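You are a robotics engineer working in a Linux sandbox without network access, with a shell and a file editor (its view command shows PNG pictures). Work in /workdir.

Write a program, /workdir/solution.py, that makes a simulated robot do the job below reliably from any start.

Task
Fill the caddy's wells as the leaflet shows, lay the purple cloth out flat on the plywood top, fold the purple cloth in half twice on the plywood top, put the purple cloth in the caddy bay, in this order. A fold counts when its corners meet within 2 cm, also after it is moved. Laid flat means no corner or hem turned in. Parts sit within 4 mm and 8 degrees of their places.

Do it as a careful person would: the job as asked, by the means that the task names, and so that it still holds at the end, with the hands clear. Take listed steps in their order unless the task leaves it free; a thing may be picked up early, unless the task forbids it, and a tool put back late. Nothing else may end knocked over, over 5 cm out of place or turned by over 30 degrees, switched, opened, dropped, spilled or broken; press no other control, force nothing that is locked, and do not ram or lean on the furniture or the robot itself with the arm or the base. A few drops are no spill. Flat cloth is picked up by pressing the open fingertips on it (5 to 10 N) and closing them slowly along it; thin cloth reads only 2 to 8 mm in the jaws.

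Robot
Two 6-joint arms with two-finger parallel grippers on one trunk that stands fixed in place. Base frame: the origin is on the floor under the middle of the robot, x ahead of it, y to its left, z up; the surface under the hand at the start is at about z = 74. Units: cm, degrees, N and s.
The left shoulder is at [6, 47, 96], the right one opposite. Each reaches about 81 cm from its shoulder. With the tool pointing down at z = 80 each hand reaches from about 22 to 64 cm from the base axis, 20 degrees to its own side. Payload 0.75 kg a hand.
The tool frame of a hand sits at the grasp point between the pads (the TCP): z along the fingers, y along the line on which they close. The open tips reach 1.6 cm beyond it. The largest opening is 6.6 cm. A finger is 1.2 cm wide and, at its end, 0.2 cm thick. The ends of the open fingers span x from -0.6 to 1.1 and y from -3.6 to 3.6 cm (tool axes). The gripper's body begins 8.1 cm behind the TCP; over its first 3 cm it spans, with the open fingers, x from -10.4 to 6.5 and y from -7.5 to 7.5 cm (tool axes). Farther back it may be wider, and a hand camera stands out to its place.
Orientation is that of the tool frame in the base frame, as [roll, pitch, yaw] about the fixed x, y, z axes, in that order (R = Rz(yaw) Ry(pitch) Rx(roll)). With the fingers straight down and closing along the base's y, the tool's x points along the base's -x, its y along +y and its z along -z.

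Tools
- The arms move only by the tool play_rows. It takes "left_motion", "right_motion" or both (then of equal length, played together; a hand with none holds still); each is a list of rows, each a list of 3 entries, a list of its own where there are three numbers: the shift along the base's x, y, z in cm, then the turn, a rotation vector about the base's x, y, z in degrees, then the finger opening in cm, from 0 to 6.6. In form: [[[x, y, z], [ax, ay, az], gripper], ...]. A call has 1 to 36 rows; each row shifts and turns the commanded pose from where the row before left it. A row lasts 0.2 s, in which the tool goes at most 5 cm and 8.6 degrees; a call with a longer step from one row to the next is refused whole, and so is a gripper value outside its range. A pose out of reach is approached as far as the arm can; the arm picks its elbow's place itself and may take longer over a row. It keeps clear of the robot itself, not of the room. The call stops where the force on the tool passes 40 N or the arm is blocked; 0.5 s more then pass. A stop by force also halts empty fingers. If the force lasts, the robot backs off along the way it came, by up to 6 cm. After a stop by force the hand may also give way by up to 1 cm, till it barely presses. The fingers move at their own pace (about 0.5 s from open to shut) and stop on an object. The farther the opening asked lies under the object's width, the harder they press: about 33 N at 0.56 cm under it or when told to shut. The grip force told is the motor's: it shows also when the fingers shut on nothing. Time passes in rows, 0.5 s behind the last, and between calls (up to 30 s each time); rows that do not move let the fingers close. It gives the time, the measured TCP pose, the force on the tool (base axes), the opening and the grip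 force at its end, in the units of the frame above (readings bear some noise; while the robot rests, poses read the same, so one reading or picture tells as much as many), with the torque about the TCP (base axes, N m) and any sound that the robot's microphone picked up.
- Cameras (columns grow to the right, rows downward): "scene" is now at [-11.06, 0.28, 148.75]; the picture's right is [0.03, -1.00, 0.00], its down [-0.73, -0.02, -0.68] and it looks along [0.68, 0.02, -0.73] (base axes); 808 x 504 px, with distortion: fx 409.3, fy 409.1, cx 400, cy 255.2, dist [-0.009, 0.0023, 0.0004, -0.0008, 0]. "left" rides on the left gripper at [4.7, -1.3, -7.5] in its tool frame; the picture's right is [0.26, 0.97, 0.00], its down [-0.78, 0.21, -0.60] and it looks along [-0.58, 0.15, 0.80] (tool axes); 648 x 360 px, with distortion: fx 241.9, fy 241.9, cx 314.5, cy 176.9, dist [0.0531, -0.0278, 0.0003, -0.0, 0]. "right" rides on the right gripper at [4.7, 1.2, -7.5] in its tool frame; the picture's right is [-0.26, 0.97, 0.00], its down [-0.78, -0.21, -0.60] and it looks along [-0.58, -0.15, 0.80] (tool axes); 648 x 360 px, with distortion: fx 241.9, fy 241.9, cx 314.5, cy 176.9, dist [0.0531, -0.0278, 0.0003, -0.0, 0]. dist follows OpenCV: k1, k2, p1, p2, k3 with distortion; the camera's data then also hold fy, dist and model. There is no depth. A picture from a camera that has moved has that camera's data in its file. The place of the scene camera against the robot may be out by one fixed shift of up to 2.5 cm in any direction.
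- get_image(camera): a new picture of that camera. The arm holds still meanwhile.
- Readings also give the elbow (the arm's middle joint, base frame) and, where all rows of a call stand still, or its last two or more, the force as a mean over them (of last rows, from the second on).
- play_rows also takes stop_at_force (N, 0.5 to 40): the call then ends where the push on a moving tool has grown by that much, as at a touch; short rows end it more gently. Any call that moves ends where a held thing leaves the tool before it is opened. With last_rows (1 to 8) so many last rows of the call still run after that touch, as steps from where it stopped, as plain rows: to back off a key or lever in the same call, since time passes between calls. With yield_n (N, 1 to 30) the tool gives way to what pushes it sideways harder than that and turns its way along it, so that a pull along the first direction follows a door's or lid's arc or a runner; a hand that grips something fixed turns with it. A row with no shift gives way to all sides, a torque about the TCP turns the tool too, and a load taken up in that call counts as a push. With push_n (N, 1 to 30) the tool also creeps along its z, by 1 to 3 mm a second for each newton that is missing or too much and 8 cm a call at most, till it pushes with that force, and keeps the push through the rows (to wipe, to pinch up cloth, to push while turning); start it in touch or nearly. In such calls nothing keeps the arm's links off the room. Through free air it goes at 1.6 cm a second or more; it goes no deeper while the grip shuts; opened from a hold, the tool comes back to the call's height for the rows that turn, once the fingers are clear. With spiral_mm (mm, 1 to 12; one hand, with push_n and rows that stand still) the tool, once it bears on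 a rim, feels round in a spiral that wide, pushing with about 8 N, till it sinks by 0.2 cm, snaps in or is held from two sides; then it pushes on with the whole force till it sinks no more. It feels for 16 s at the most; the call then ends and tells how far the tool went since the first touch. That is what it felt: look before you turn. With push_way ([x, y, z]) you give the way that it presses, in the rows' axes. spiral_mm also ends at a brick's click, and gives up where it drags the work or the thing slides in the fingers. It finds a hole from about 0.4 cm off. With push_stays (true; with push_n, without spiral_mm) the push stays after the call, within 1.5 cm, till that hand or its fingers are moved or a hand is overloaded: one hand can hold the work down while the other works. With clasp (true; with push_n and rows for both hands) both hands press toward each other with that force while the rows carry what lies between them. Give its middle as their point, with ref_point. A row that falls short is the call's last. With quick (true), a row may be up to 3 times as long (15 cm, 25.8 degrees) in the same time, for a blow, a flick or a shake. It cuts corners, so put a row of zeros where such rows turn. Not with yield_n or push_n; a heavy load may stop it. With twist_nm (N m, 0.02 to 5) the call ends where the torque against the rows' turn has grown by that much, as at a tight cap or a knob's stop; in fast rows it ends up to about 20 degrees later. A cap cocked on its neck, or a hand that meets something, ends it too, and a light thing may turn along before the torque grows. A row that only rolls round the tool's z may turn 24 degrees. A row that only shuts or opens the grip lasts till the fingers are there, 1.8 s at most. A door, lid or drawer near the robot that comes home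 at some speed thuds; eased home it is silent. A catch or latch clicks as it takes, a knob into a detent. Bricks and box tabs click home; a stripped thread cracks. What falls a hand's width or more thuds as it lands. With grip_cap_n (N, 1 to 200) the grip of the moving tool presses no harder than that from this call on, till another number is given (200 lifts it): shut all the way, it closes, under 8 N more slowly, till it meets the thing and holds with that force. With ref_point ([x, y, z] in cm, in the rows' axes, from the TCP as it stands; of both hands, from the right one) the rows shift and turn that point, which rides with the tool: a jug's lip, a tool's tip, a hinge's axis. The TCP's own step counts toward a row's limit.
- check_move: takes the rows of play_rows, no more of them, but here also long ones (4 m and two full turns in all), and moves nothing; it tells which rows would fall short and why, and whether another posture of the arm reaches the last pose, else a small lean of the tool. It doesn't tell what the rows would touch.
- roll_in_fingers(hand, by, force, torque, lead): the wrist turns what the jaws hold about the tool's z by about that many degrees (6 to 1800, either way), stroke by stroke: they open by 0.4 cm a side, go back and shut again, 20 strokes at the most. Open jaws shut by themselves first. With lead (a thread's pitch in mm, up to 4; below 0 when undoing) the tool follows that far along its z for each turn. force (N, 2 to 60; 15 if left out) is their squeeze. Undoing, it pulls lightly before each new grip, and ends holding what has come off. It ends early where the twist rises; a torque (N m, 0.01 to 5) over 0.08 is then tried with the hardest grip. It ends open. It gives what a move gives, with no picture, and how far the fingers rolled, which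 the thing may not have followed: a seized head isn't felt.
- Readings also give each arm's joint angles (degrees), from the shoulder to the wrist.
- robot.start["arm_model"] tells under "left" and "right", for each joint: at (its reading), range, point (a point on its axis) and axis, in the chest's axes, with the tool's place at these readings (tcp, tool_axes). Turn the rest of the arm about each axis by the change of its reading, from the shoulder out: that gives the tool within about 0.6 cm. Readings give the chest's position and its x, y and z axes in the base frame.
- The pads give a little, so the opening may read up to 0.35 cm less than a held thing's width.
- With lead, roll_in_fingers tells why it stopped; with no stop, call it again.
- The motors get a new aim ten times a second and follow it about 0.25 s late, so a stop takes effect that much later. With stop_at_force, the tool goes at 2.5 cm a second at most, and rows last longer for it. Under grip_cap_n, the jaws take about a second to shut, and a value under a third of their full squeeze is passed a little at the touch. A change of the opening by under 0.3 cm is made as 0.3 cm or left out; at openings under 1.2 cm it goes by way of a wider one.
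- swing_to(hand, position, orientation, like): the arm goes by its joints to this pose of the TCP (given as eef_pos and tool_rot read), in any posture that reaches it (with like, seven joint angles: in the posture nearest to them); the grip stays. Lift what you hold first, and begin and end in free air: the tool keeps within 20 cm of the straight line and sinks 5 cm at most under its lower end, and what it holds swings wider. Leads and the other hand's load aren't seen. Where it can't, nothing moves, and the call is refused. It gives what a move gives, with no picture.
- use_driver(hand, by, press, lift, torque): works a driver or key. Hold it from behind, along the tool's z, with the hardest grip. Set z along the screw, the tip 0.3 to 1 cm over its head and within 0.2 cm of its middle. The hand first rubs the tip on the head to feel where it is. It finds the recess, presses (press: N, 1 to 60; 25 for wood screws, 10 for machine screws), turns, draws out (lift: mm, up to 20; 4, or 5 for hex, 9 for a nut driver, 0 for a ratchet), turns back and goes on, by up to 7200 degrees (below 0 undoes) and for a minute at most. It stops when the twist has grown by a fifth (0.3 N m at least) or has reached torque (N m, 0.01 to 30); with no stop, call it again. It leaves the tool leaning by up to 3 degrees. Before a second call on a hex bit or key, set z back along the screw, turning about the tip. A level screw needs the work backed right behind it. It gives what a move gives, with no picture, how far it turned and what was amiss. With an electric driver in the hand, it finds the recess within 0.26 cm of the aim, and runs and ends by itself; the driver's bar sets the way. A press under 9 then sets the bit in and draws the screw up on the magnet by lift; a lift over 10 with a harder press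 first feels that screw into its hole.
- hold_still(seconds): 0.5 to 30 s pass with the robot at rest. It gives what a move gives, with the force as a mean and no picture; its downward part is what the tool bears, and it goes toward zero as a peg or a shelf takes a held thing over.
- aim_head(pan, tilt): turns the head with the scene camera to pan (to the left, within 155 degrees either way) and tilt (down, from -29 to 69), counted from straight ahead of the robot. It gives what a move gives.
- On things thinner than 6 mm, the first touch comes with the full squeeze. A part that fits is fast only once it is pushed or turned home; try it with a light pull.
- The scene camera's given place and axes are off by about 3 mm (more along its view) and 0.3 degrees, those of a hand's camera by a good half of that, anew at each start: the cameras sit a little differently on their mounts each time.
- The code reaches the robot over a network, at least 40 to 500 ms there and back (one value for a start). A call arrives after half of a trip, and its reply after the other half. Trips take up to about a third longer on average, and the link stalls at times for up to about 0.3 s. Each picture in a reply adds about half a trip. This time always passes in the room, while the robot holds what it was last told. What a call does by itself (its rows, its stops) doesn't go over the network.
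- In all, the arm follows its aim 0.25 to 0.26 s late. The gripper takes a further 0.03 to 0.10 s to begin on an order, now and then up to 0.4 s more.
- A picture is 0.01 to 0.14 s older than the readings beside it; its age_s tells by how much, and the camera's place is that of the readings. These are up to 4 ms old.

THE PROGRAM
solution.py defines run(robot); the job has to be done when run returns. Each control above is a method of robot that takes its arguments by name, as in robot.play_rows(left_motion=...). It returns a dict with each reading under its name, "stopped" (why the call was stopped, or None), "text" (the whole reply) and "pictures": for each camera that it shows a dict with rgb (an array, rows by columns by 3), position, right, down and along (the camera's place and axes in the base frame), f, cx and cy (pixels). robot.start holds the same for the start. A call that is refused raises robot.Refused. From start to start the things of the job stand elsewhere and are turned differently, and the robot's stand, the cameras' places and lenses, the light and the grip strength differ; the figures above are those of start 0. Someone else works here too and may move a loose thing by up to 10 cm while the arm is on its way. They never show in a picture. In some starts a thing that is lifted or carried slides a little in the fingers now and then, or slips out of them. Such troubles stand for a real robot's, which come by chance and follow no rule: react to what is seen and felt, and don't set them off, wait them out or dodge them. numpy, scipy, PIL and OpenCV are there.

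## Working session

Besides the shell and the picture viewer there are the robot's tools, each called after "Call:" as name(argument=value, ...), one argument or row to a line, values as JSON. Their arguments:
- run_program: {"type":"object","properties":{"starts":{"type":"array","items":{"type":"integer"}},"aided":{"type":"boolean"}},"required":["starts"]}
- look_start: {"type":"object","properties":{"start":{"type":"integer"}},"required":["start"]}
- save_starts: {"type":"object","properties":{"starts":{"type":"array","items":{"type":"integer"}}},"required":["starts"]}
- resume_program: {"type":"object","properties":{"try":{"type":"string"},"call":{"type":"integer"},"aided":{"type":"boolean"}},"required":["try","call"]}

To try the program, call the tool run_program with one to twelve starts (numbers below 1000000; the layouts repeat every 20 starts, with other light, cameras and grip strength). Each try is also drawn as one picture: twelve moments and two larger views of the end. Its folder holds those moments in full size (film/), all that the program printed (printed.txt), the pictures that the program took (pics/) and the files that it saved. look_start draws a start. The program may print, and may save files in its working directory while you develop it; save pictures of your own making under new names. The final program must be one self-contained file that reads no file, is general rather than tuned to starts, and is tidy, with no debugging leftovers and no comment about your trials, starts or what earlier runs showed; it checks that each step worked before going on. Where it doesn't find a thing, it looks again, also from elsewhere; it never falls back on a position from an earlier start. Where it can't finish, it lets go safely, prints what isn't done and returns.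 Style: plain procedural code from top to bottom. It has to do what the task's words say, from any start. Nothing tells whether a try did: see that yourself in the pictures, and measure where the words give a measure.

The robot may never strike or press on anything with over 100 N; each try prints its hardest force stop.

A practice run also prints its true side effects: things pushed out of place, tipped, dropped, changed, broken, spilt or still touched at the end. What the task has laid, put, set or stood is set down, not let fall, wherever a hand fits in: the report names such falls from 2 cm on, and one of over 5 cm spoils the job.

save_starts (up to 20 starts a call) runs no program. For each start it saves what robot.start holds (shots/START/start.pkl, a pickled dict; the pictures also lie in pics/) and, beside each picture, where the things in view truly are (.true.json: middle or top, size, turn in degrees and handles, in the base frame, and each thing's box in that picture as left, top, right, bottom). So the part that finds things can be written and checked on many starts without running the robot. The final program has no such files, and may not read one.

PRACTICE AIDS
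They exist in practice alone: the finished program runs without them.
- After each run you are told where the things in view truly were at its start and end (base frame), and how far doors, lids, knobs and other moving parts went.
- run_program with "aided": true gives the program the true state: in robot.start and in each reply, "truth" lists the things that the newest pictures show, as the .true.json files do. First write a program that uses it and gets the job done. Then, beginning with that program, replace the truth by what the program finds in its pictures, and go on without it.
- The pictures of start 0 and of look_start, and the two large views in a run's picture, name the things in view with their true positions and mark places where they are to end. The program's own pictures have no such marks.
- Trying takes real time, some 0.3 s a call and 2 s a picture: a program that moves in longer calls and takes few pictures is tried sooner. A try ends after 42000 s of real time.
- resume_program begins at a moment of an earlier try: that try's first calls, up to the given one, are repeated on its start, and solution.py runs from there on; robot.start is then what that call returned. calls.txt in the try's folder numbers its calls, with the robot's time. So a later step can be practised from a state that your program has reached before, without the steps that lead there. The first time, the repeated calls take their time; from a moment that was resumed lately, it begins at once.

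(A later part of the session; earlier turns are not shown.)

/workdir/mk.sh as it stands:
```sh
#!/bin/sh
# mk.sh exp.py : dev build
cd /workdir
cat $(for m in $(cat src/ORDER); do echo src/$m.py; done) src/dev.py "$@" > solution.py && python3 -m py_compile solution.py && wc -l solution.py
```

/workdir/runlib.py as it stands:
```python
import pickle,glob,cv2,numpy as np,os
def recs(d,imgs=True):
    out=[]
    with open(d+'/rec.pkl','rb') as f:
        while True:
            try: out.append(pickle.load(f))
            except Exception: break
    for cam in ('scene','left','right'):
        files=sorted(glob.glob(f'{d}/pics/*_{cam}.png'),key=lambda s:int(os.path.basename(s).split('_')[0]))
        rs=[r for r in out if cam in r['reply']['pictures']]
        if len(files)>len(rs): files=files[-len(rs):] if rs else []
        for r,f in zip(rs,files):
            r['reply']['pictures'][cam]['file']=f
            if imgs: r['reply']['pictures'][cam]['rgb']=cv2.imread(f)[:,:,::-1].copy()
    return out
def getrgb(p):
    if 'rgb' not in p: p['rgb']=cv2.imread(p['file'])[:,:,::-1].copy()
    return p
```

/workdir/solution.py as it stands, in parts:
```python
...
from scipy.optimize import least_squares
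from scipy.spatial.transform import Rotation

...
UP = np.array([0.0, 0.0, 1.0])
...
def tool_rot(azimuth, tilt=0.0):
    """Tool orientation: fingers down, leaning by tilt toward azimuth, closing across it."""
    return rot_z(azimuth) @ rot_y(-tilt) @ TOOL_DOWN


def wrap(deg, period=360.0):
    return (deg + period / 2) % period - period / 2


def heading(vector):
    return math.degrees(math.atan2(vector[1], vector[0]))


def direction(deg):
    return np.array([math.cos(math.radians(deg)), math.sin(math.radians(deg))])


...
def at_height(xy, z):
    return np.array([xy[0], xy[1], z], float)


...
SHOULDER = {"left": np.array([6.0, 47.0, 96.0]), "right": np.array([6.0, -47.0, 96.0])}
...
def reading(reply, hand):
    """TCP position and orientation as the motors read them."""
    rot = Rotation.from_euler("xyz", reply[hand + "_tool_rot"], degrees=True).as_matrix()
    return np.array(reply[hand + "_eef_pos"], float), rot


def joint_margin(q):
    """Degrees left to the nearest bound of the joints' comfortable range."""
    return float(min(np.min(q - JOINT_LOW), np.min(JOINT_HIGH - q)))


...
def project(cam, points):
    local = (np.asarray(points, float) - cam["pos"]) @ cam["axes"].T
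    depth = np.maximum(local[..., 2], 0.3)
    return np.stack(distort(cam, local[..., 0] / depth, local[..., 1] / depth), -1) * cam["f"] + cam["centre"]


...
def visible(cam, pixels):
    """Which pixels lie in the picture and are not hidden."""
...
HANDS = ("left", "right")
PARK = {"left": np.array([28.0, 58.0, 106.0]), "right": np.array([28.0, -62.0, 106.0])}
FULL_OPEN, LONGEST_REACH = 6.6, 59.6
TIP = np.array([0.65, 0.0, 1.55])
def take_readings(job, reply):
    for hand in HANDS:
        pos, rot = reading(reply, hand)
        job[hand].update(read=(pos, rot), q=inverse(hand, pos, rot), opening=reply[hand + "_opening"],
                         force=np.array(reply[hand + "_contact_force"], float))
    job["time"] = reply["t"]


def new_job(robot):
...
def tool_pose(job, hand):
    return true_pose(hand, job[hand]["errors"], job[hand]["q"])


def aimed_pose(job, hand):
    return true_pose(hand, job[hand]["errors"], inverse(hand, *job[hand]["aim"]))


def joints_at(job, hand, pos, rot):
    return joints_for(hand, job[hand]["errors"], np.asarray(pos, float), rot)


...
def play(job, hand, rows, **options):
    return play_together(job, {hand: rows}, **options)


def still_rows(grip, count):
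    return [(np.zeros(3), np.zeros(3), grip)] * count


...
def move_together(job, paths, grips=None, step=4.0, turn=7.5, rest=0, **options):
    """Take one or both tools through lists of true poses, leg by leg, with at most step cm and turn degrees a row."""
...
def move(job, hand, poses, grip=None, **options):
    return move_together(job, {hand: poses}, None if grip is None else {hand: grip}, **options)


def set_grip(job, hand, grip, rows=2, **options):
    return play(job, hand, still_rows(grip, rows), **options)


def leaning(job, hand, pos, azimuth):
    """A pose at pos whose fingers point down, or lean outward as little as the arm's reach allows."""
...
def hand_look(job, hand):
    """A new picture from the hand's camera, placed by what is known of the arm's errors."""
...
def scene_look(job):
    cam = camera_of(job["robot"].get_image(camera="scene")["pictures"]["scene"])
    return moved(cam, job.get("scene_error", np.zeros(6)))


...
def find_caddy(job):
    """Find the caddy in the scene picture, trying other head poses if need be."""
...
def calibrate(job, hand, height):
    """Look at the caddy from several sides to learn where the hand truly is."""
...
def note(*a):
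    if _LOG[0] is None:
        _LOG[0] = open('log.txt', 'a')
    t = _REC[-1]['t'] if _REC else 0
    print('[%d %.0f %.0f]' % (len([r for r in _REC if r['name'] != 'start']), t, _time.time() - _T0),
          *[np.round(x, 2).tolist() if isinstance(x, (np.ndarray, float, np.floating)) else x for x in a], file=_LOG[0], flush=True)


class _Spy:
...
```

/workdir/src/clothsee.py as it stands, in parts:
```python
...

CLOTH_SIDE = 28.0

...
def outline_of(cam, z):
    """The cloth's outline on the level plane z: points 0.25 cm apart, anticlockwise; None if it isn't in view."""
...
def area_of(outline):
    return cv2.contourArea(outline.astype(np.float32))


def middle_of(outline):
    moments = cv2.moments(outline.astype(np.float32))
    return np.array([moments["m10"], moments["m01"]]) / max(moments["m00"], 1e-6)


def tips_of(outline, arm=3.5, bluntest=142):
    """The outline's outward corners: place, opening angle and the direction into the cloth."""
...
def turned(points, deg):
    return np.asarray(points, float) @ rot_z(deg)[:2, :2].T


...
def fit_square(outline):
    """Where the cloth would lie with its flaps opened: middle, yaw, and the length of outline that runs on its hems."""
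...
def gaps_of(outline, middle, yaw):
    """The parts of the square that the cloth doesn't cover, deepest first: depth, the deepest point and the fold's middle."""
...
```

View /workdir/tmp/a.png

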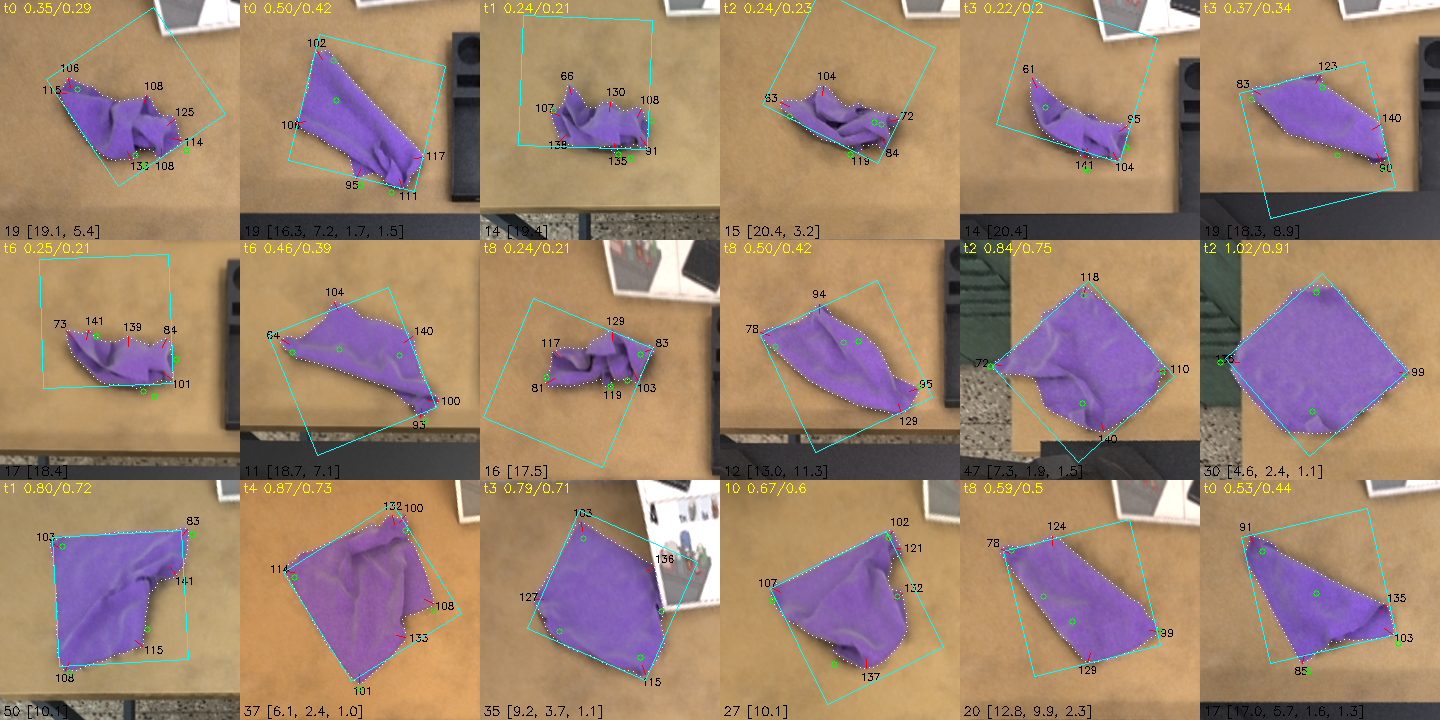

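```bash
cd /workdir && sed -i 's/^CLOTH_SIDE = 28.0/CLOTH_SIDE = 29.5/' src/clothsee.py && cat > exp_c3.py <<'E'

H = 'left'


def true_corners(job):
    return np.array(job['robot'].truth['purple cloth']['own_corners']) + job['shift']


def see(job, tag):
    move(job, H, [leaning(job, H, np.array([33.0, 58, 106]), job.get('az', 0))], step=4.8, turn=8)
    o = outline_of(scene_look(job), job['table'] + 0.3)
    t = job['robot'].truth['purple cloth']; c = true_corners(job)
    note('SEE', tag, 'open', t['lies_open'], 'area', area_of(o) / CLOTH_SIDE ** 2, 'top', t['top_z'], c.round(1), 'sides', np.linalg.norm(c - np.roll(c, 1, 0), axis=1).round(1))
    return o


def pose_cost(job, xy, rot):
    pos = at_height(xy, job['table']) - rot @ TIP
    q = joints_at(job, H, pos, rot)
    mount = pos + rot @ np.array([-14, 0, -11.0])
    return 0.05 * abs(q[5]) + 20 * max(0, 3 - joint_margin(q)) + 8 * max(0, 23 - mount[0]) + 8 * max(0, 79 - mount[2])


def pinch_rot(job, xy, ridge, slack=(0, 15, -15, 30, -30, 50, -50, 70, -70)):
    best = (np.inf,)
    for tilt in (0, 8, -8, 16, -16, 24, -24, 32):
        for off in slack:
            for flip in (0, 180):
                rot = tool_rot(ridge + off + flip, tilt)
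                cost = abs(tilt) + 0.5 * abs(off) + pose_cost(job, xy, rot)
                if cost < best[0]:
                    best = (cost, rot, wrap(ridge + off + flip))
    return best[1], best[2]


def hand_outline(job, xy, rot):
    pos = at_height(xy, job['table']) + rot @ np.array([1.5, 0, -12.0])
    move(job, H, [(pos, rot)], grip=FULL_OPEN, step=4.8, turn=8, rest=1)
    cam = hand_look(job, H)
    o = outline_of(cam, job['table'] + 0.3)
    if o is None:
        return None, None
    cam['hidden'] = cv2.dilate(cam['hidden'], np.ones((7, 7), np.uint8))
    ok = visible(cam, project(cam, np.c_[o, np.full(len(o), job['table'] + 0.3)]))
    return o, ndimage.minimum_filter1d(ok, 9, mode='wrap')


def closer_tip(job, tip):
    o, ok = hand_outline(job, tip['xy'], pinch_rot(job, tip['xy'], tip['inward'])[0])
    good = [] if o is None else [(np.linalg.norm(k['xy'] - tip['xy']) + abs(wrap(k['inward'] - tip['inward'])) / 20 + k['angle'] / 50, k['index'], k) for k in tips_of(o, 3, 150) if ok[k['index']]]
    if not good or min(good)[0] > 12:
        note('no closer tip'); return tip
    note('closer', min(good)[2]['xy'] - tip['xy'])
    return min(good)[2]


def closer_edge(job, xy, inward, rot):
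    o, ok = hand_outline(job, xy, rot)
    if o is None: return xy
    rel = turned(o - xy, -inward)
    near = ok & (np.abs(rel[:, 1]) < 1.0) & (np.abs(rel[:, 0]) < 4)
    if not near.any(): note('no closer edge'); return xy
    note('closer edge', np.median(rel[near, 0]))
    return xy + direction(inward) * np.median(rel[near, 0])


def pinch(job, xy, rot, opening=3.2, force=6):
    pos = at_height(xy, job['table']) - rot @ TIP
    pos[2] += abs(rot[2, 0]) * 0.5
    move(job, H, [(pos + 4 * UP, rot), (pos + 0.1 * UP, rot)], grip=opening, step=2.5)
    t0 = job['time']
    play(job, H, still_rows(opening, 2), push_n=force, push_way=[0, 0, -1])
    b = tool_pose(job, H)[0] - pos
    play(job, H, [(np.zeros(3), np.zeros(3), g) for g in np.linspace(opening, 0, 5)[1:]] + still_rows(0, 1), push_n=force, push_way=[0, 0, -1])
    note('pinch', xy, 'pressed', b, 'opening', job[H]['opening'], 'dt', job['time'] - t0, 'to corner', np.linalg.norm(true_corners(job)[:, :2] - xy, axis=1).min())
    if job[H]['opening'] < 0.08:
        move(job, H, [(pos + 9 * UP, rot)], grip=FULL_OPEN)
        return False
    return True


def held(job, xy, height, az):
    pos, rot = leaning(job, H, at_height(xy, job['table'] + height + 1.5), az)
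    return leaning(job, H, at_height(xy, job['table'] + height) - rot @ TIP, az)


def carry(job, poses, **options):
    for _ in range(3):
        if not move(job, H, poses, **options) or job[H]['opening'] < 0.08:
            break
        here = tool_pose(job, H)[0]
        k = int(np.argmin([np.linalg.norm(p[0] - here) for p in poses]))
        poses = poses[min(k + (k + 1 < len(poses) and np.linalg.norm(poses[k + 1][0] - here) < np.linalg.norm(poses[k + 1][0] - poses[k][0])), len(poses) - 1):]
    note('carried', job[H]['opening'])
    return job[H]['opening'] > 0.08


def let_go(job, back, opening=3.5):
    set_grip(job, H, opening, 1)
    pos, rot = aimed_pose(job, H)
    move(job, H, [(pos + at_height(direction(back) * 1.5, 2.5), rot), (pos + at_height(direction(back) * 2, 11), rot)])
    job['az'] = float(np.clip(heading(-rot[:, 0]), -100, 100))


def hand_free(job, xy):
    bay = job['caddy']['pos'][:2] - [6.4, 0]
    leaflet = np.linalg.norm(np.maximum([bay[0] + 28 - xy[0], xy[1] - bay[1] - 32], 0))
    return (xy[0] >= max(29, bay[0] - 10) and 25 < np.linalg.norm(xy - SHOULDER[H][:2]) < 66 and bay[1] + 17 < xy[1] < bay[1] + 70 and leaflet > 6)


def room(job, xy, way, need):
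    free = [d for d in np.arange(0, need + 0.1, 1.0) if hand_free(job, xy + direction(way) * d)]
    return max(free, default=0.0)


def hang_lay(job, tip):
    tip = closer_tip(job, tip)
    xy = tip['xy'] + direction(tip['inward']) * 2.5
    rot, az = pinch_rot(job, xy, tip['inward'])
    if not pinch(job, xy, rot): return None
    bay = job['caddy']['pos'][:2] - [6.4, 0]
    mid = np.array([max(50, bay[0] + 9), bay[1] + 49 + min(0, bay[1] + 8) * -0.0])
    options = []
    for way in (145, -35):
        end, start = mid + direction(way) * 17, mid - direction(way) * 26
        az2 = wrap(way + 180 + az - tip['inward'])
        poses = [held(job, xy, 14, az), held(job, start, 38.5, az2), held(job, end - direction(way) * 3, 3, az2), held(job, end, 1, az2)]
        options.append((sum(20 * max(0, -joint_margin(joints_at(job, H, *p))) for p in poses) + 0.1 * abs(wrap(az2 - az)) + pose_cost(job, end, poses[-1][1]), way, poses, end))
    cost, way, poses, end = min(options, key=lambda a: a[0])
    note('lay', way, cost, end)
    carry(job, poses, step=3.8)
    let_go(job, way)
    return end


def drag(job, o, start, way, need):
    rel = turned(o - start, -way)
    lead = np.argmax(rel[:, 0] - 1.0 * np.abs(rel[:, 1]))
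    tips = [k for k in tips_of(o) if np.linalg.norm(k['xy'] - o[lead]) < 5 and abs(wrap(k['inward'] - way - 180)) < 50]
    grab = tips[0]['xy'] if tips else o[lead]
    way = max((way + d for d in (0, 12, -12, 25, -25)), key=lambda w: room(job, grab, w, need) - 0.25 * abs(w - way))
    if tips:
        tip = closer_tip(job, tips[0])
        xy = tip['xy'] + direction(tip['inward']) * 2.6
        rot, az = pinch_rot(job, xy, tip['inward'])
    else:
        rot, az = pinch_rot(job, grab, way)
        xy = closer_edge(job, grab, way + 180, rot) - direction(way) * 2.0
    length = room(job, xy, way, need)
    note('drag', xy, 'way', way, 'need', need, 'room', length, 'tip', [k['angle'] for k in tips])
    if not pinch(job, xy, rot): return
    end = xy + direction(way) * length
    carry(job, [held(job, xy + direction(way) * min(3, length), 3, az), held(job, end, 2.5, az), held(job, end + direction(way) * 0.3, 0.8, az)], step=2.5)
    let_go(job, way)


def flip(job, xy, goal):
    way = heading(goal - xy)
    xy = xy + direction(way) * 2.4
    rot, az = pinch_rot(job, xy, way)
    hand_outline(job, xy, rot)
    note('flip', xy, goal)
    if not pinch(job, xy, rot): return
    d = np.linalg.norm(goal - xy)
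    carry(job, [held(job, xy + (goal - xy) * 0.25, 0.4 * d, az), held(job, xy + (goal - xy) * 0.7, 0.4 * d, az), held(job, goal + direction(way) * 2, 2, az)], step=2.5)
    let_go(job, way)


def fold(job, middle, ways, length, mode):
    T = job['table']
    options = []
    for way in ways:
        edge = middle - direction(way) * length / 2
        far = middle + direction(way) * length / 2
        if mode == 0:
            for az, t0, t1 in ((way, 35, -25), (way + 180, -25, 35), (way, 20, -20), (way + 180, -20, 30), (way, 0, -20), (way + 180, 0, 35)):
                options.append((pose_cost(job, edge, tool_rot(az, t0)) + pose_cost(job, far, tool_rot(az, t1)) - 0.3 * abs(t0 - t1), way, az, t0, t1))
        else:
            for az in (way + 90, way - 90):
                for t in (0, 10, -10, 20, -20):
                    options.append((pose_cost(job, edge, tool_rot(az, t)) + pose_cost(job, far, tool_rot(az, t)) + abs(t), way, az, t, t))
    cost, way, az, t0, t1 = min(options)
    u = direction(way)
    edge = closer_edge(job, middle - u * length / 2, way, tool_rot(az, t0 if mode else 0))
    inset, opening = ((1.3, 3.2), (2.2, 3.0), (1.0, 4.0))[mode]
    note('fold mode', mode, 'way', way, 'cost', cost, az, t0, t1, edge)
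    for k in range(2):
        if pinch(job, edge + u * (inset + 0.5 * k), tool_rot(az, t0), opening): break
    else:
        return
    end = length - (1.3, 1.5, 0.5)[mode]
    poses = []
    for s, h, share in ((inset + 2.5, 5.5, 0.15), (9.5, 10, 0.45), (16, 10, 0.75), (end - 4, 6, 1), (end, 1.8, 1)):
        rot = tool_rot(az, t0 + (t1 - t0) * share)
        poses.append((at_height(edge + u * s, T + h) - rot @ TIP, rot))
    carry(job, poses[:3], step=2); scene_look(job)
    carry(job, poses[3:], step=2, rest=1); scene_look(job); note('before release', true_corners(job).round(1))
    let_go(job, way)
    return way


def run(robot):
    robot = _Spy(robot)
    job = new_job(robot)
    rng = np.random.default_rng(int(abs(robot.start['left_eef_pos'][0] * 100)))
    move_together(job, {h: [(PARK[h], tool_rot(0))] for h in HANDS}, step=4.8, turn=8)
    find_caddy(job)
    bay = np.array(robot.truth['caddy bay']['top'])
    job['shift'] = job['caddy']['pos'] - (bay + [6.4, 0, -0.4])
    calibrate(job, H, 92)
    o = see(job, 'start')
    last = None; lays = 0; flat = False
    for action in range(7):
        share = area_of(o) / CLOTH_SIDE ** 2
        middle, yaw, support = fit_square(o)
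        gaps = gaps_of(o, middle, yaw)
        long = max(np.linalg.norm(o - p, axis=1).max() for p in o[::3])
        note('state', 'support', support, 'long', long, 'gaps', [(round(g['depth'], 1), g['far'].round(0).tolist()) for g in gaps])
        if robot.truth['purple cloth']['lies_open'] > 0.96 and (not gaps or gaps[0]['depth'] < 2):
            flat = True; break
        if share < 0.42 or (share < 0.6 and long < 38.5 and lays < 3):
            anchor = middle_of(o) if last is None else last
            tip = max(tips_of(o), key=lambda k: np.linalg.norm(k['xy'] - anchor) - k['angle'] / 30)
            end = hang_lay(job, tip)
            if end is not None: last = end; lays += 1
        else:
            def plan(g):
                way = heading(middle - g['middle'])
                rel = turned(o - g['middle'], -way)
                grab = o[np.argmax(rel[:, 0] - np.abs(rel[:, 1]))]
                return way, 2 * g['depth'] + 9, room(job, grab, way, 2 * g['depth'] + 9)
            g = max([g for g in gaps if g['depth'] > 0.4 * gaps[0]['depth']], key=lambda g: plan(g)[2] / plan(g)[1] + g['depth'] / 40)
            way, need, have = plan(g)
            c = true_corners(job)
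            fold_at = o[np.argmin(np.linalg.norm(o - g['far'], axis=1))]
            mirror = 2 * fold_at - g['far']
            k = np.argmin(np.linalg.norm(c[:, :2] - mirror, axis=1))
            note('gap', g['far'], 'mirror', mirror, 'true', c[k])
            if c[k, 2] > 74.25 and np.linalg.norm(c[k, :2] - mirror) < 5 and g['depth'] > 2.5:
                flip(job, c[k, :2], g['far'])
            elif have < 0.4 * need:
                drag(job, o, middle, heading(np.array([48, bay[1] + 42]) - middle), np.linalg.norm(np.array([48, bay[1] + 42]) - middle) + 6)
            else:
                drag(job, o, g['middle'], way, need)
            last = None
        o = see(job, action)
    else:
        flat = robot.truth['purple cloth']['lies_open'] > 0.93
    if flat:
        middle, yaw, _ = fit_square(o)
        way = fold(job, middle, [yaw + 90 * k for k in range(4)], CLOTH_SIDE, int(rng.integers(3)))
        o = see(job, 'fold1')
        if way is not None:
            rel = turned(o, -way); m = turned((rel.max(0) + rel.min(0)) / 2, way)
            hand_outline(job, m + direction(way) * 6, pinch_rot(job, m, way)[0])
            fold(job, m, [way + 90, way - 90], CLOTH_SIDE, 2)
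            o = see(job, 'fold2')
            hand_outline(job, middle_of(o), pinch_rot(job, middle_of(o), way)[0])
E
./mk.sh exp_c3.py; cat > fake.py <<'E'
# dry run of solution.py against a kinematic fake (replays recorded pictures): catches plain errors
import sys,os,numpy as np,lib0
from runlib import *
src=open('/workdir/solution.py').read();G={};exec(compile(src,'solution.py','exec'),G)
R=recs('/workdir/runs/'+sys.argv[1],False);os.chdir('/tmp')
class Fake:
    class Refused(Exception): pass
    def __init__(s):
        s.start=R[0]['reply'];[getrgb(p) for p in s.start['pictures'].values()]
        s.pose={h:G['reading'](s.start,h) for h in ('left','right')};s.g={'left':6.6,'right':6.6};s.t=0
        s.pics={c:[r['reply'] for r in R[1:] if c in r['reply']['pictures']] for c in ('scene','left','right')}
    def rep(s):
        d=dict(t=s.t,stopped=None,text='',pictures={})
        for h,(p,r) in s.pose.items():
            d.update({h+'_eef_pos':list(p),h+'_tool_rot':list(G['Rotation'].from_matrix(r).as_euler('xyz',degrees=True)),h+'_opening':max(.2,s.g[h]),h+'_contact_force':[0,0,0],h+'_gripper_force':0})
        return d
    def play_rows(s,**k):
        for h in s.pose:
            rows=k.get(h+'_motion',[]);assert len(rows)<=36
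            for a,b,g in rows:
                assert np.linalg.norm(a)<=5 and np.linalg.norm(b)<=8.6 and 0<=g<=6.6,(a,b,g)
                s.pose[h]=(s.pose[h][0]+a,G['rot_vec'](b)@s.pose[h][1]);s.g[h]=g;s.t+=.2
        return s.rep()
    def aim_head(s,**k): return s.rep()
    def hold_still(s,**k): return s.rep()
    def get_image(s,camera):
        L=s.pics[camera];r=L.pop(0) if len(L)>1 else L[0];getrgb(r['pictures'][camera]);return r
if os.path.exists('log.txt'): os.remove('log.txt')
G['run'](Fake())
E
python3 fake.py 006_start2 && grep -v sighting /tmp/log.txt | cut -c1-150 | tail -32
```

```text
1230 solution.pyTraceback (most recent call last):
  File "/workdir/fake.py", line 29, in <module>
    G['run'](Fake())
    ~~~~~~~~^^^^^^^^
  File "solution.py", line 1183, in run
    o = see(job, 'start')
  File "solution.py", line 985, in see
    note('SEE', tag, 'open', t['lies_open'], 'area', area_of(o) / CLOTH_SIDE ** 2, 'top', t['top_z'], c.round(1), 'sides', np.linalg.norm(c - np.roll(c, 1, 0), axis=1).round(1))
                                                     ~~~~~~~^^^
  File "solution.py", line 867, in area_of
    return cv2.contourArea(outline.astype(np.float32))
                           ^^^^^^^^^^^^^^
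AttributeError: 'NoneType' object has no attribute 'astype'
```

```bash
cd /workdir && ls && cat exp_c3.py && cat mk.sh && cat src/dev.py
```

```text
__pycache__
cv.py
dev0.py
exp_c1.py
exp_c2.py
exp_c3.py
exp_cal.py
exp_fine.py
fake.py
lib0.py
mk.sh
mont.py
pics
runlib.py
runs
sc.py
shots
sm.py
solution.py
src
start0
t1.py
t10.py
t2.py
t3.py
t4.py
t5.py
t6.py
t7.py
t8.py
t9.py
tcal.py
tmp

H = 'left'


def true_corners(job):
    return np.array(job['robot'].truth['purple cloth']['own_corners']) + job['shift']


def see(job, tag):
    move(job, H, [leaning(job, H, np.array([33.0, 58, 106]), job.get('az', 0))], step=4.8, turn=8)
    o = outline_of(scene_look(job), job['table'] + 0.3)
    t = job['robot'].truth['purple cloth']; c = true_corners(job)
    note('SEE', tag, 'open', t['lies_open'], 'area', area_of(o) / CLOTH_SIDE ** 2, 'top', t['top_z'], c.round(1), 'sides', np.linalg.norm(c - np.roll(c, 1, 0), axis=1).round(1))
    return o


def pose_cost(job, xy, rot):
    pos = at_height(xy, job['table']) - rot @ TIP
    q = joints_at(job, H, pos, rot)
    mount = pos + rot @ np.array([-14, 0, -11.0])
    return 0.05 * abs(q[5]) + 20 * max(0, 3 - joint_margin(q)) + 8 * max(0, 23 - mount[0]) + 8 * max(0, 79 - mount[2])


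def pinch_rot(job, xy, ridge, slack=(0, 15, -15, 30, -30, 50, -50, 70, -70)):
    best = (np.inf,)
    for tilt in (0, 8, -8, 16, -16, 24, -24, 32):
        for off in slack:
            for flip in (0, 180):
                rot = tool_rot(ridge + off + flip, tilt)
                cost = abs(tilt) + 0.5 * abs(off) + pose_cost(job, xy, rot)
                if cost < best[0]:
                    best = (cost, rot, wrap(ridge + off + flip))
    return best[1], best[2]


def hand_outline(job, xy, rot):
    pos = at_height(xy, job['table']) + rot @ np.array([1.5, 0, -12.0])
    move(job, H, [(pos, rot)], grip=FULL_OPEN, step=4.8, turn=8, rest=1)
    cam = hand_look(job, H)
    o = outline_of(cam, job['table'] + 0.3)
    if o is None:
        return None, None
    cam['hidden'] = cv2.dilate(cam['hidden'], np.ones((7, 7), np.uint8))
    ok = visible(cam, project(cam, np.c_[o, np.full(len(o), job['table'] + 0.3)]))
    return o, ndimage.minimum_filter1d(ok, 9, mode='wrap')


def closer_tip(job, tip):
    o, ok = hand_outline(job, tip['xy'], pinch_rot(job, tip['xy'], tip['inward'])[0])
    good = [] if o is None else [(np.linalg.norm(k['xy'] - tip['xy']) + abs(wrap(k['inward'] - tip['inward'])) / 20 + k['angle'] / 50, k['index'], k) for k in tips_of(o, 3, 150) if ok[k['index']]]
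    if not good or min(good)[0] > 12:
        note('no closer tip'); return tip
    note('closer', min(good)[2]['xy'] - tip['xy'])
    return min(good)[2]


def closer_edge(job, xy, inward, rot):
    o, ok = hand_outline(job, xy, rot)
    if o is None: return xy
    rel = turned(o - xy, -inward)
    near = ok & (np.abs(rel[:, 1]) < 1.0) & (np.abs(rel[:, 0]) < 4)
    if not near.any(): note('no closer edge'); return xy
    note('closer edge', np.median(rel[near, 0]))
    return xy + direction(inward) * np.median(rel[near, 0])


def pinch(job, xy, rot, opening=3.2, force=6):
    pos = at_height(xy, job['table']) - rot @ TIP
    pos[2] += abs(rot[2, 0]) * 0.5
    move(job, H, [(pos + 4 * UP, rot), (pos + 0.1 * UP, rot)], grip=opening, step=2.5)
    t0 = job['time']
    play(job, H, still_rows(opening, 2), push_n=force, push_way=[0, 0, -1])
    b = tool_pose(job, H)[0] - pos
    play(job, H, [(np.zeros(3), np.zeros(3), g) for g in np.linspace(opening, 0, 5)[1:]] + still_rows(0, 1), push_n=force, push_way=[0, 0, -1])
    note('pinch', xy, 'pressed', b, 'opening', job[H]['opening'], 'dt', job['time'] - t0, 'to corner', np.linalg.norm(true_corners(job)[:, :2] - xy, axis=1).min())
    if job[H]['opening'] < 0.08:
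        move(job, H, [(pos + 9 * UP, rot)], grip=FULL_OPEN)
        return False
    return True


def held(job, xy, height, az):
    pos, rot = leaning(job, H, at_height(xy, job['table'] + height + 1.5), az)
    return leaning(job, H, at_height(xy, job['table'] + height) - rot @ TIP, az)


def carry(job, poses, **options):
    for _ in range(3):
        if not move(job, H, poses, **options) or job[H]['opening'] < 0.08:
            break
        here = tool_pose(job, H)[0]
        k = int(np.argmin([np.linalg.norm(p[0] - here) for p in poses]))
        poses = poses[min(k + (k + 1 < len(poses) and np.linalg.norm(poses[k + 1][0] - here) < np.linalg.norm(poses[k + 1][0] - poses[k][0])), len(poses) - 1):]
    note('carried', job[H]['opening'])
    return job[H]['opening'] > 0.08


def let_go(job, back, opening=3.5):
    set_grip(job, H, opening, 1)
    pos, rot = aimed_pose(job, H)
    move(job, H, [(pos + at_height(direction(back) * 1.5, 2.5), rot), (pos + at_height(direction(back) * 2, 11), rot)])
    job['az'] = float(np.clip(heading(-rot[:, 0]), -100, 100))


def hand_free(job, xy):
    bay = job['caddy']['pos'][:2] - [6.4, 0]
    leaflet = np.linalg.norm(np.maximum([bay[0] + 28 - xy[0], xy[1] - bay[1] - 32], 0))
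    return (xy[0] >= max(29, bay[0] - 10) and 25 < np.linalg.norm(xy - SHOULDER[H][:2]) < 66 and bay[1] + 17 < xy[1] < bay[1] + 70 and leaflet > 6)


def room(job, xy, way, need):
    free = [d for d in np.arange(0, need + 0.1, 1.0) if hand_free(job, xy + direction(way) * d)]
    return max(free, default=0.0)


def hang_lay(job, tip):
    tip = closer_tip(job, tip)
    xy = tip['xy'] + direction(tip['inward']) * 2.5
    rot, az = pinch_rot(job, xy, tip['inward'])
    if not pinch(job, xy, rot): return None
    bay = job['caddy']['pos'][:2] - [6.4, 0]
    mid = np.array([max(50, bay[0] + 9), bay[1] + 49 + min(0, bay[1] + 8) * -0.0])
    options = []
    for way in (145, -35):
        end, start = mid + direction(way) * 17, mid - direction(way) * 26
        az2 = wrap(way + 180 + az - tip['inward'])
        poses = [held(job, xy, 14, az), held(job, start, 38.5, az2), held(job, end - direction(way) * 3, 3, az2), held(job, end, 1, az2)]
        options.append((sum(20 * max(0, -joint_margin(joints_at(job, H, *p))) for p in poses) + 0.1 * abs(wrap(az2 - az)) + pose_cost(job, end, poses[-1][1]), way, poses, end))
    cost, way, poses, end = min(options, key=lambda a: a[0])
    note('lay', way, cost, end)
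    carry(job, poses, step=3.8)
    let_go(job, way)
    return end


def drag(job, o, start, way, need):
    rel = turned(o - start, -way)
    lead = np.argmax(rel[:, 0] - 1.0 * np.abs(rel[:, 1]))
    tips = [k for k in tips_of(o) if np.linalg.norm(k['xy'] - o[lead]) < 5 and abs(wrap(k['inward'] - way - 180)) < 50]
    grab = tips[0]['xy'] if tips else o[lead]
    way = max((way + d for d in (0, 12, -12, 25, -25)), key=lambda w: room(job, grab, w, need) - 0.25 * abs(w - way))
    if tips:
        tip = closer_tip(job, tips[0])
        xy = tip['xy'] + direction(tip['inward']) * 2.6
        rot, az = pinch_rot(job, xy, tip['inward'])
    else:
        rot, az = pinch_rot(job, grab, way)
        xy = closer_edge(job, grab, way + 180, rot) - direction(way) * 2.0
    length = room(job, xy, way, need)
    note('drag', xy, 'way', way, 'need', need, 'room', length, 'tip', [k['angle'] for k in tips])
    if not pinch(job, xy, rot): return
    end = xy + direction(way) * length
    carry(job, [held(job, xy + direction(way) * min(3, length), 3, az), held(job, end, 2.5, az), held(job, end + direction(way) * 0.3, 0.8, az)], step=2.5)
    let_go(job, way)


def flip(job, xy, goal):
    way = heading(goal - xy)
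    xy = xy + direction(way) * 2.4
    rot, az = pinch_rot(job, xy, way)
    hand_outline(job, xy, rot)
    note('flip', xy, goal)
    if not pinch(job, xy, rot): return
    d = np.linalg.norm(goal - xy)
    carry(job, [held(job, xy + (goal - xy) * 0.25, 0.4 * d, az), held(job, xy + (goal - xy) * 0.7, 0.4 * d, az), held(job, goal + direction(way) * 2, 2, az)], step=2.5)
    let_go(job, way)


def fold(job, middle, ways, length, mode):
    T = job['table']
    options = []
    for way in ways:
        edge = middle - direction(way) * length / 2
        far = middle + direction(way) * length / 2
        if mode == 0:
            for az, t0, t1 in ((way, 35, -25), (way + 180, -25, 35), (way, 20, -20), (way + 180, -20, 30), (way, 0, -20), (way + 180, 0, 35)):
                options.append((pose_cost(job, edge, tool_rot(az, t0)) + pose_cost(job, far, tool_rot(az, t1)) - 0.3 * abs(t0 - t1), way, az, t0, t1))
        else:
            for az in (way + 90, way - 90):
                for t in (0, 10, -10, 20, -20):
                    options.append((pose_cost(job, edge, tool_rot(az, t)) + pose_cost(job, far, tool_rot(az, t)) + abs(t), way, az, t, t))
    cost, way, az, t0, t1 = min(options)
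    u = direction(way)
    edge = closer_edge(job, middle - u * length / 2, way, tool_rot(az, t0 if mode else 0))
    inset, opening = ((1.3, 3.2), (2.2, 3.0), (1.0, 4.0))[mode]
    note('fold mode', mode, 'way', way, 'cost', cost, az, t0, t1, edge)
    for k in range(2):
        if pinch(job, edge + u * (inset + 0.5 * k), tool_rot(az, t0), opening): break
    else:
        return
    end = length - (1.3, 1.5, 0.5)[mode]
    poses = []
    for s, h, share in ((inset + 2.5, 5.5, 0.15), (9.5, 10, 0.45), (16, 10, 0.75), (end - 4, 6, 1), (end, 1.8, 1)):
        rot = tool_rot(az, t0 + (t1 - t0) * share)
        poses.append((at_height(edge + u * s, T + h) - rot @ TIP, rot))
    carry(job, poses[:3], step=2); scene_look(job)
    carry(job, poses[3:], step=2, rest=1); scene_look(job); note('before release', true_corners(job).round(1))
    let_go(job, way)
    return way


def run(robot):
    robot = _Spy(robot)
    job = new_job(robot)
    rng = np.random.default_rng(int(abs(robot.start['left_eef_pos'][0] * 100)))
    move_together(job, {h: [(PARK[h], tool_rot(0))] for h in HANDS}, step=4.8, turn=8)
    find_caddy(job)
    bay = np.array(robot.truth['caddy bay']['top'])
    job['shift'] = job['caddy']['pos'] - (bay + [6.4, 0, -0.4])
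    calibrate(job, H, 92)
    o = see(job, 'start')
    last = None; lays = 0; flat = False
    for action in range(7):
        share = area_of(o) / CLOTH_SIDE ** 2
        middle, yaw, support = fit_square(o)
        gaps = gaps_of(o, middle, yaw)
        long = max(np.linalg.norm(o - p, axis=1).max() for p in o[::3])
        note('state', 'support', support, 'long', long, 'gaps', [(round(g['depth'], 1), g['far'].round(0).tolist()) for g in gaps])
        if robot.truth['purple cloth']['lies_open'] > 0.96 and (not gaps or gaps[0]['depth'] < 2):
            flat = True; break
        if share < 0.42 or (share < 0.6 and long < 38.5 and lays < 3):
            anchor = middle_of(o) if last is None else last
            tip = max(tips_of(o), key=lambda k: np.linalg.norm(k['xy'] - anchor) - k['angle'] / 30)
            end = hang_lay(job, tip)
            if end is not None: last = end; lays += 1
        else:
            def plan(g):
                way = heading(middle - g['middle'])
                rel = turned(o - g['middle'], -way)
                grab = o[np.argmax(rel[:, 0] - np.abs(rel[:, 1]))]
                return way, 2 * g['depth'] + 9, room(job, grab, way, 2 * g['depth'] + 9)
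            g = max([g for g in gaps if g['depth'] > 0.4 * gaps[0]['depth']], key=lambda g: plan(g)[2] / plan(g)[1] + g['depth'] / 40)
            way, need, have = plan(g)
            c = true_corners(job)
            fold_at = o[np.argmin(np.linalg.norm(o - g['far'], axis=1))]
            mirror = 2 * fold_at - g['far']
            k = np.argmin(np.linalg.norm(c[:, :2] - mirror, axis=1))
            note('gap', g['far'], 'mirror', mirror, 'true', c[k])
            if c[k, 2] > 74.25 and np.linalg.norm(c[k, :2] - mirror) < 5 and g['depth'] > 2.5:
                flip(job, c[k, :2], g['far'])
            elif have < 0.4 * need:
                drag(job, o, middle, heading(np.array([48, bay[1] + 42]) - middle), np.linalg.norm(np.array([48, bay[1] + 42]) - middle) + 6)
            else:
                drag(job, o, g['middle'], way, need)
            last = None
        o = see(job, action)
    else:
        flat = robot.truth['purple cloth']['lies_open'] > 0.93
    if flat:
        middle, yaw, _ = fit_square(o)
        way = fold(job, middle, [yaw + 90 * k for k in range(4)], CLOTH_SIDE, int(rng.integers(3)))
        o = see(job, 'fold1')
        if way is not None:
            rel = turned(o, -way); m = turned((rel.max(0) + rel.min(0)) / 2, way)
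            hand_outline(job, m + direction(way) * 6, pinch_rot(job, m, way)[0])
            fold(job, m, [way + 90, way - 90], CLOTH_SIDE, 2)
            o = see(job, 'fold2')
            hand_outline(job, middle_of(o), pinch_rot(job, middle_of(o), way)[0])
#!/bin/sh
# mk.sh exp.py : dev build
cd /workdir
cat $(for m in $(cat src/ORDER); do echo src/$m.py; done) src/dev.py "$@" > solution.py && python3 -m py_compile solution.py && wc -l solution.py


# DEV-ONLY
import pickle as _pickle, time as _time
_REC = []
_T0 = _time.time()
_LOG = [None]


def note(*a):
    if _LOG[0] is None:
        _LOG[0] = open('log.txt', 'a')
    t = _REC[-1]['t'] if _REC else 0
    print('[%d %.0f %.0f]' % (len([r for r in _REC if r['name'] != 'start']), t, _time.time() - _T0),
          *[np.round(x, 2).tolist() if isinstance(x, (np.ndarray, float, np.floating)) else x for x in a], file=_LOG[0], flush=True)


class _Spy:
    def __init__(self, robot):
        self._r = robot
        self.start = robot.start
        self.Refused = robot.Refused
        self.truth = {}
        self._f = open('rec.pkl', 'wb')
        self._keep('start', {}, robot.start)

    def _keep(self, name, k, r):
        d = {a: b for a, b in r.items() if a != 'pictures'}
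        d['pictures'] = {c: {a: b for a, b in p.items() if a != 'rgb'} for c, p in (r.get('pictures') or {}).items()}
        rec = dict(name=name, args=k, reply=d, t=r.get('t', _REC[-1]['t'] if _REC else 0), real=_time.time() - _T0)
        for t in r.get('truth') or []:
            self.truth[t['name']] = t
        _REC.append(rec)
        _pickle.dump(rec, self._f)
        self._f.flush()

    def __getattr__(self, name):
        fn = getattr(self._r, name)

        def call(**k):
            r = fn(**k)
            self._keep(name, k, r)
            return r
        return call
```

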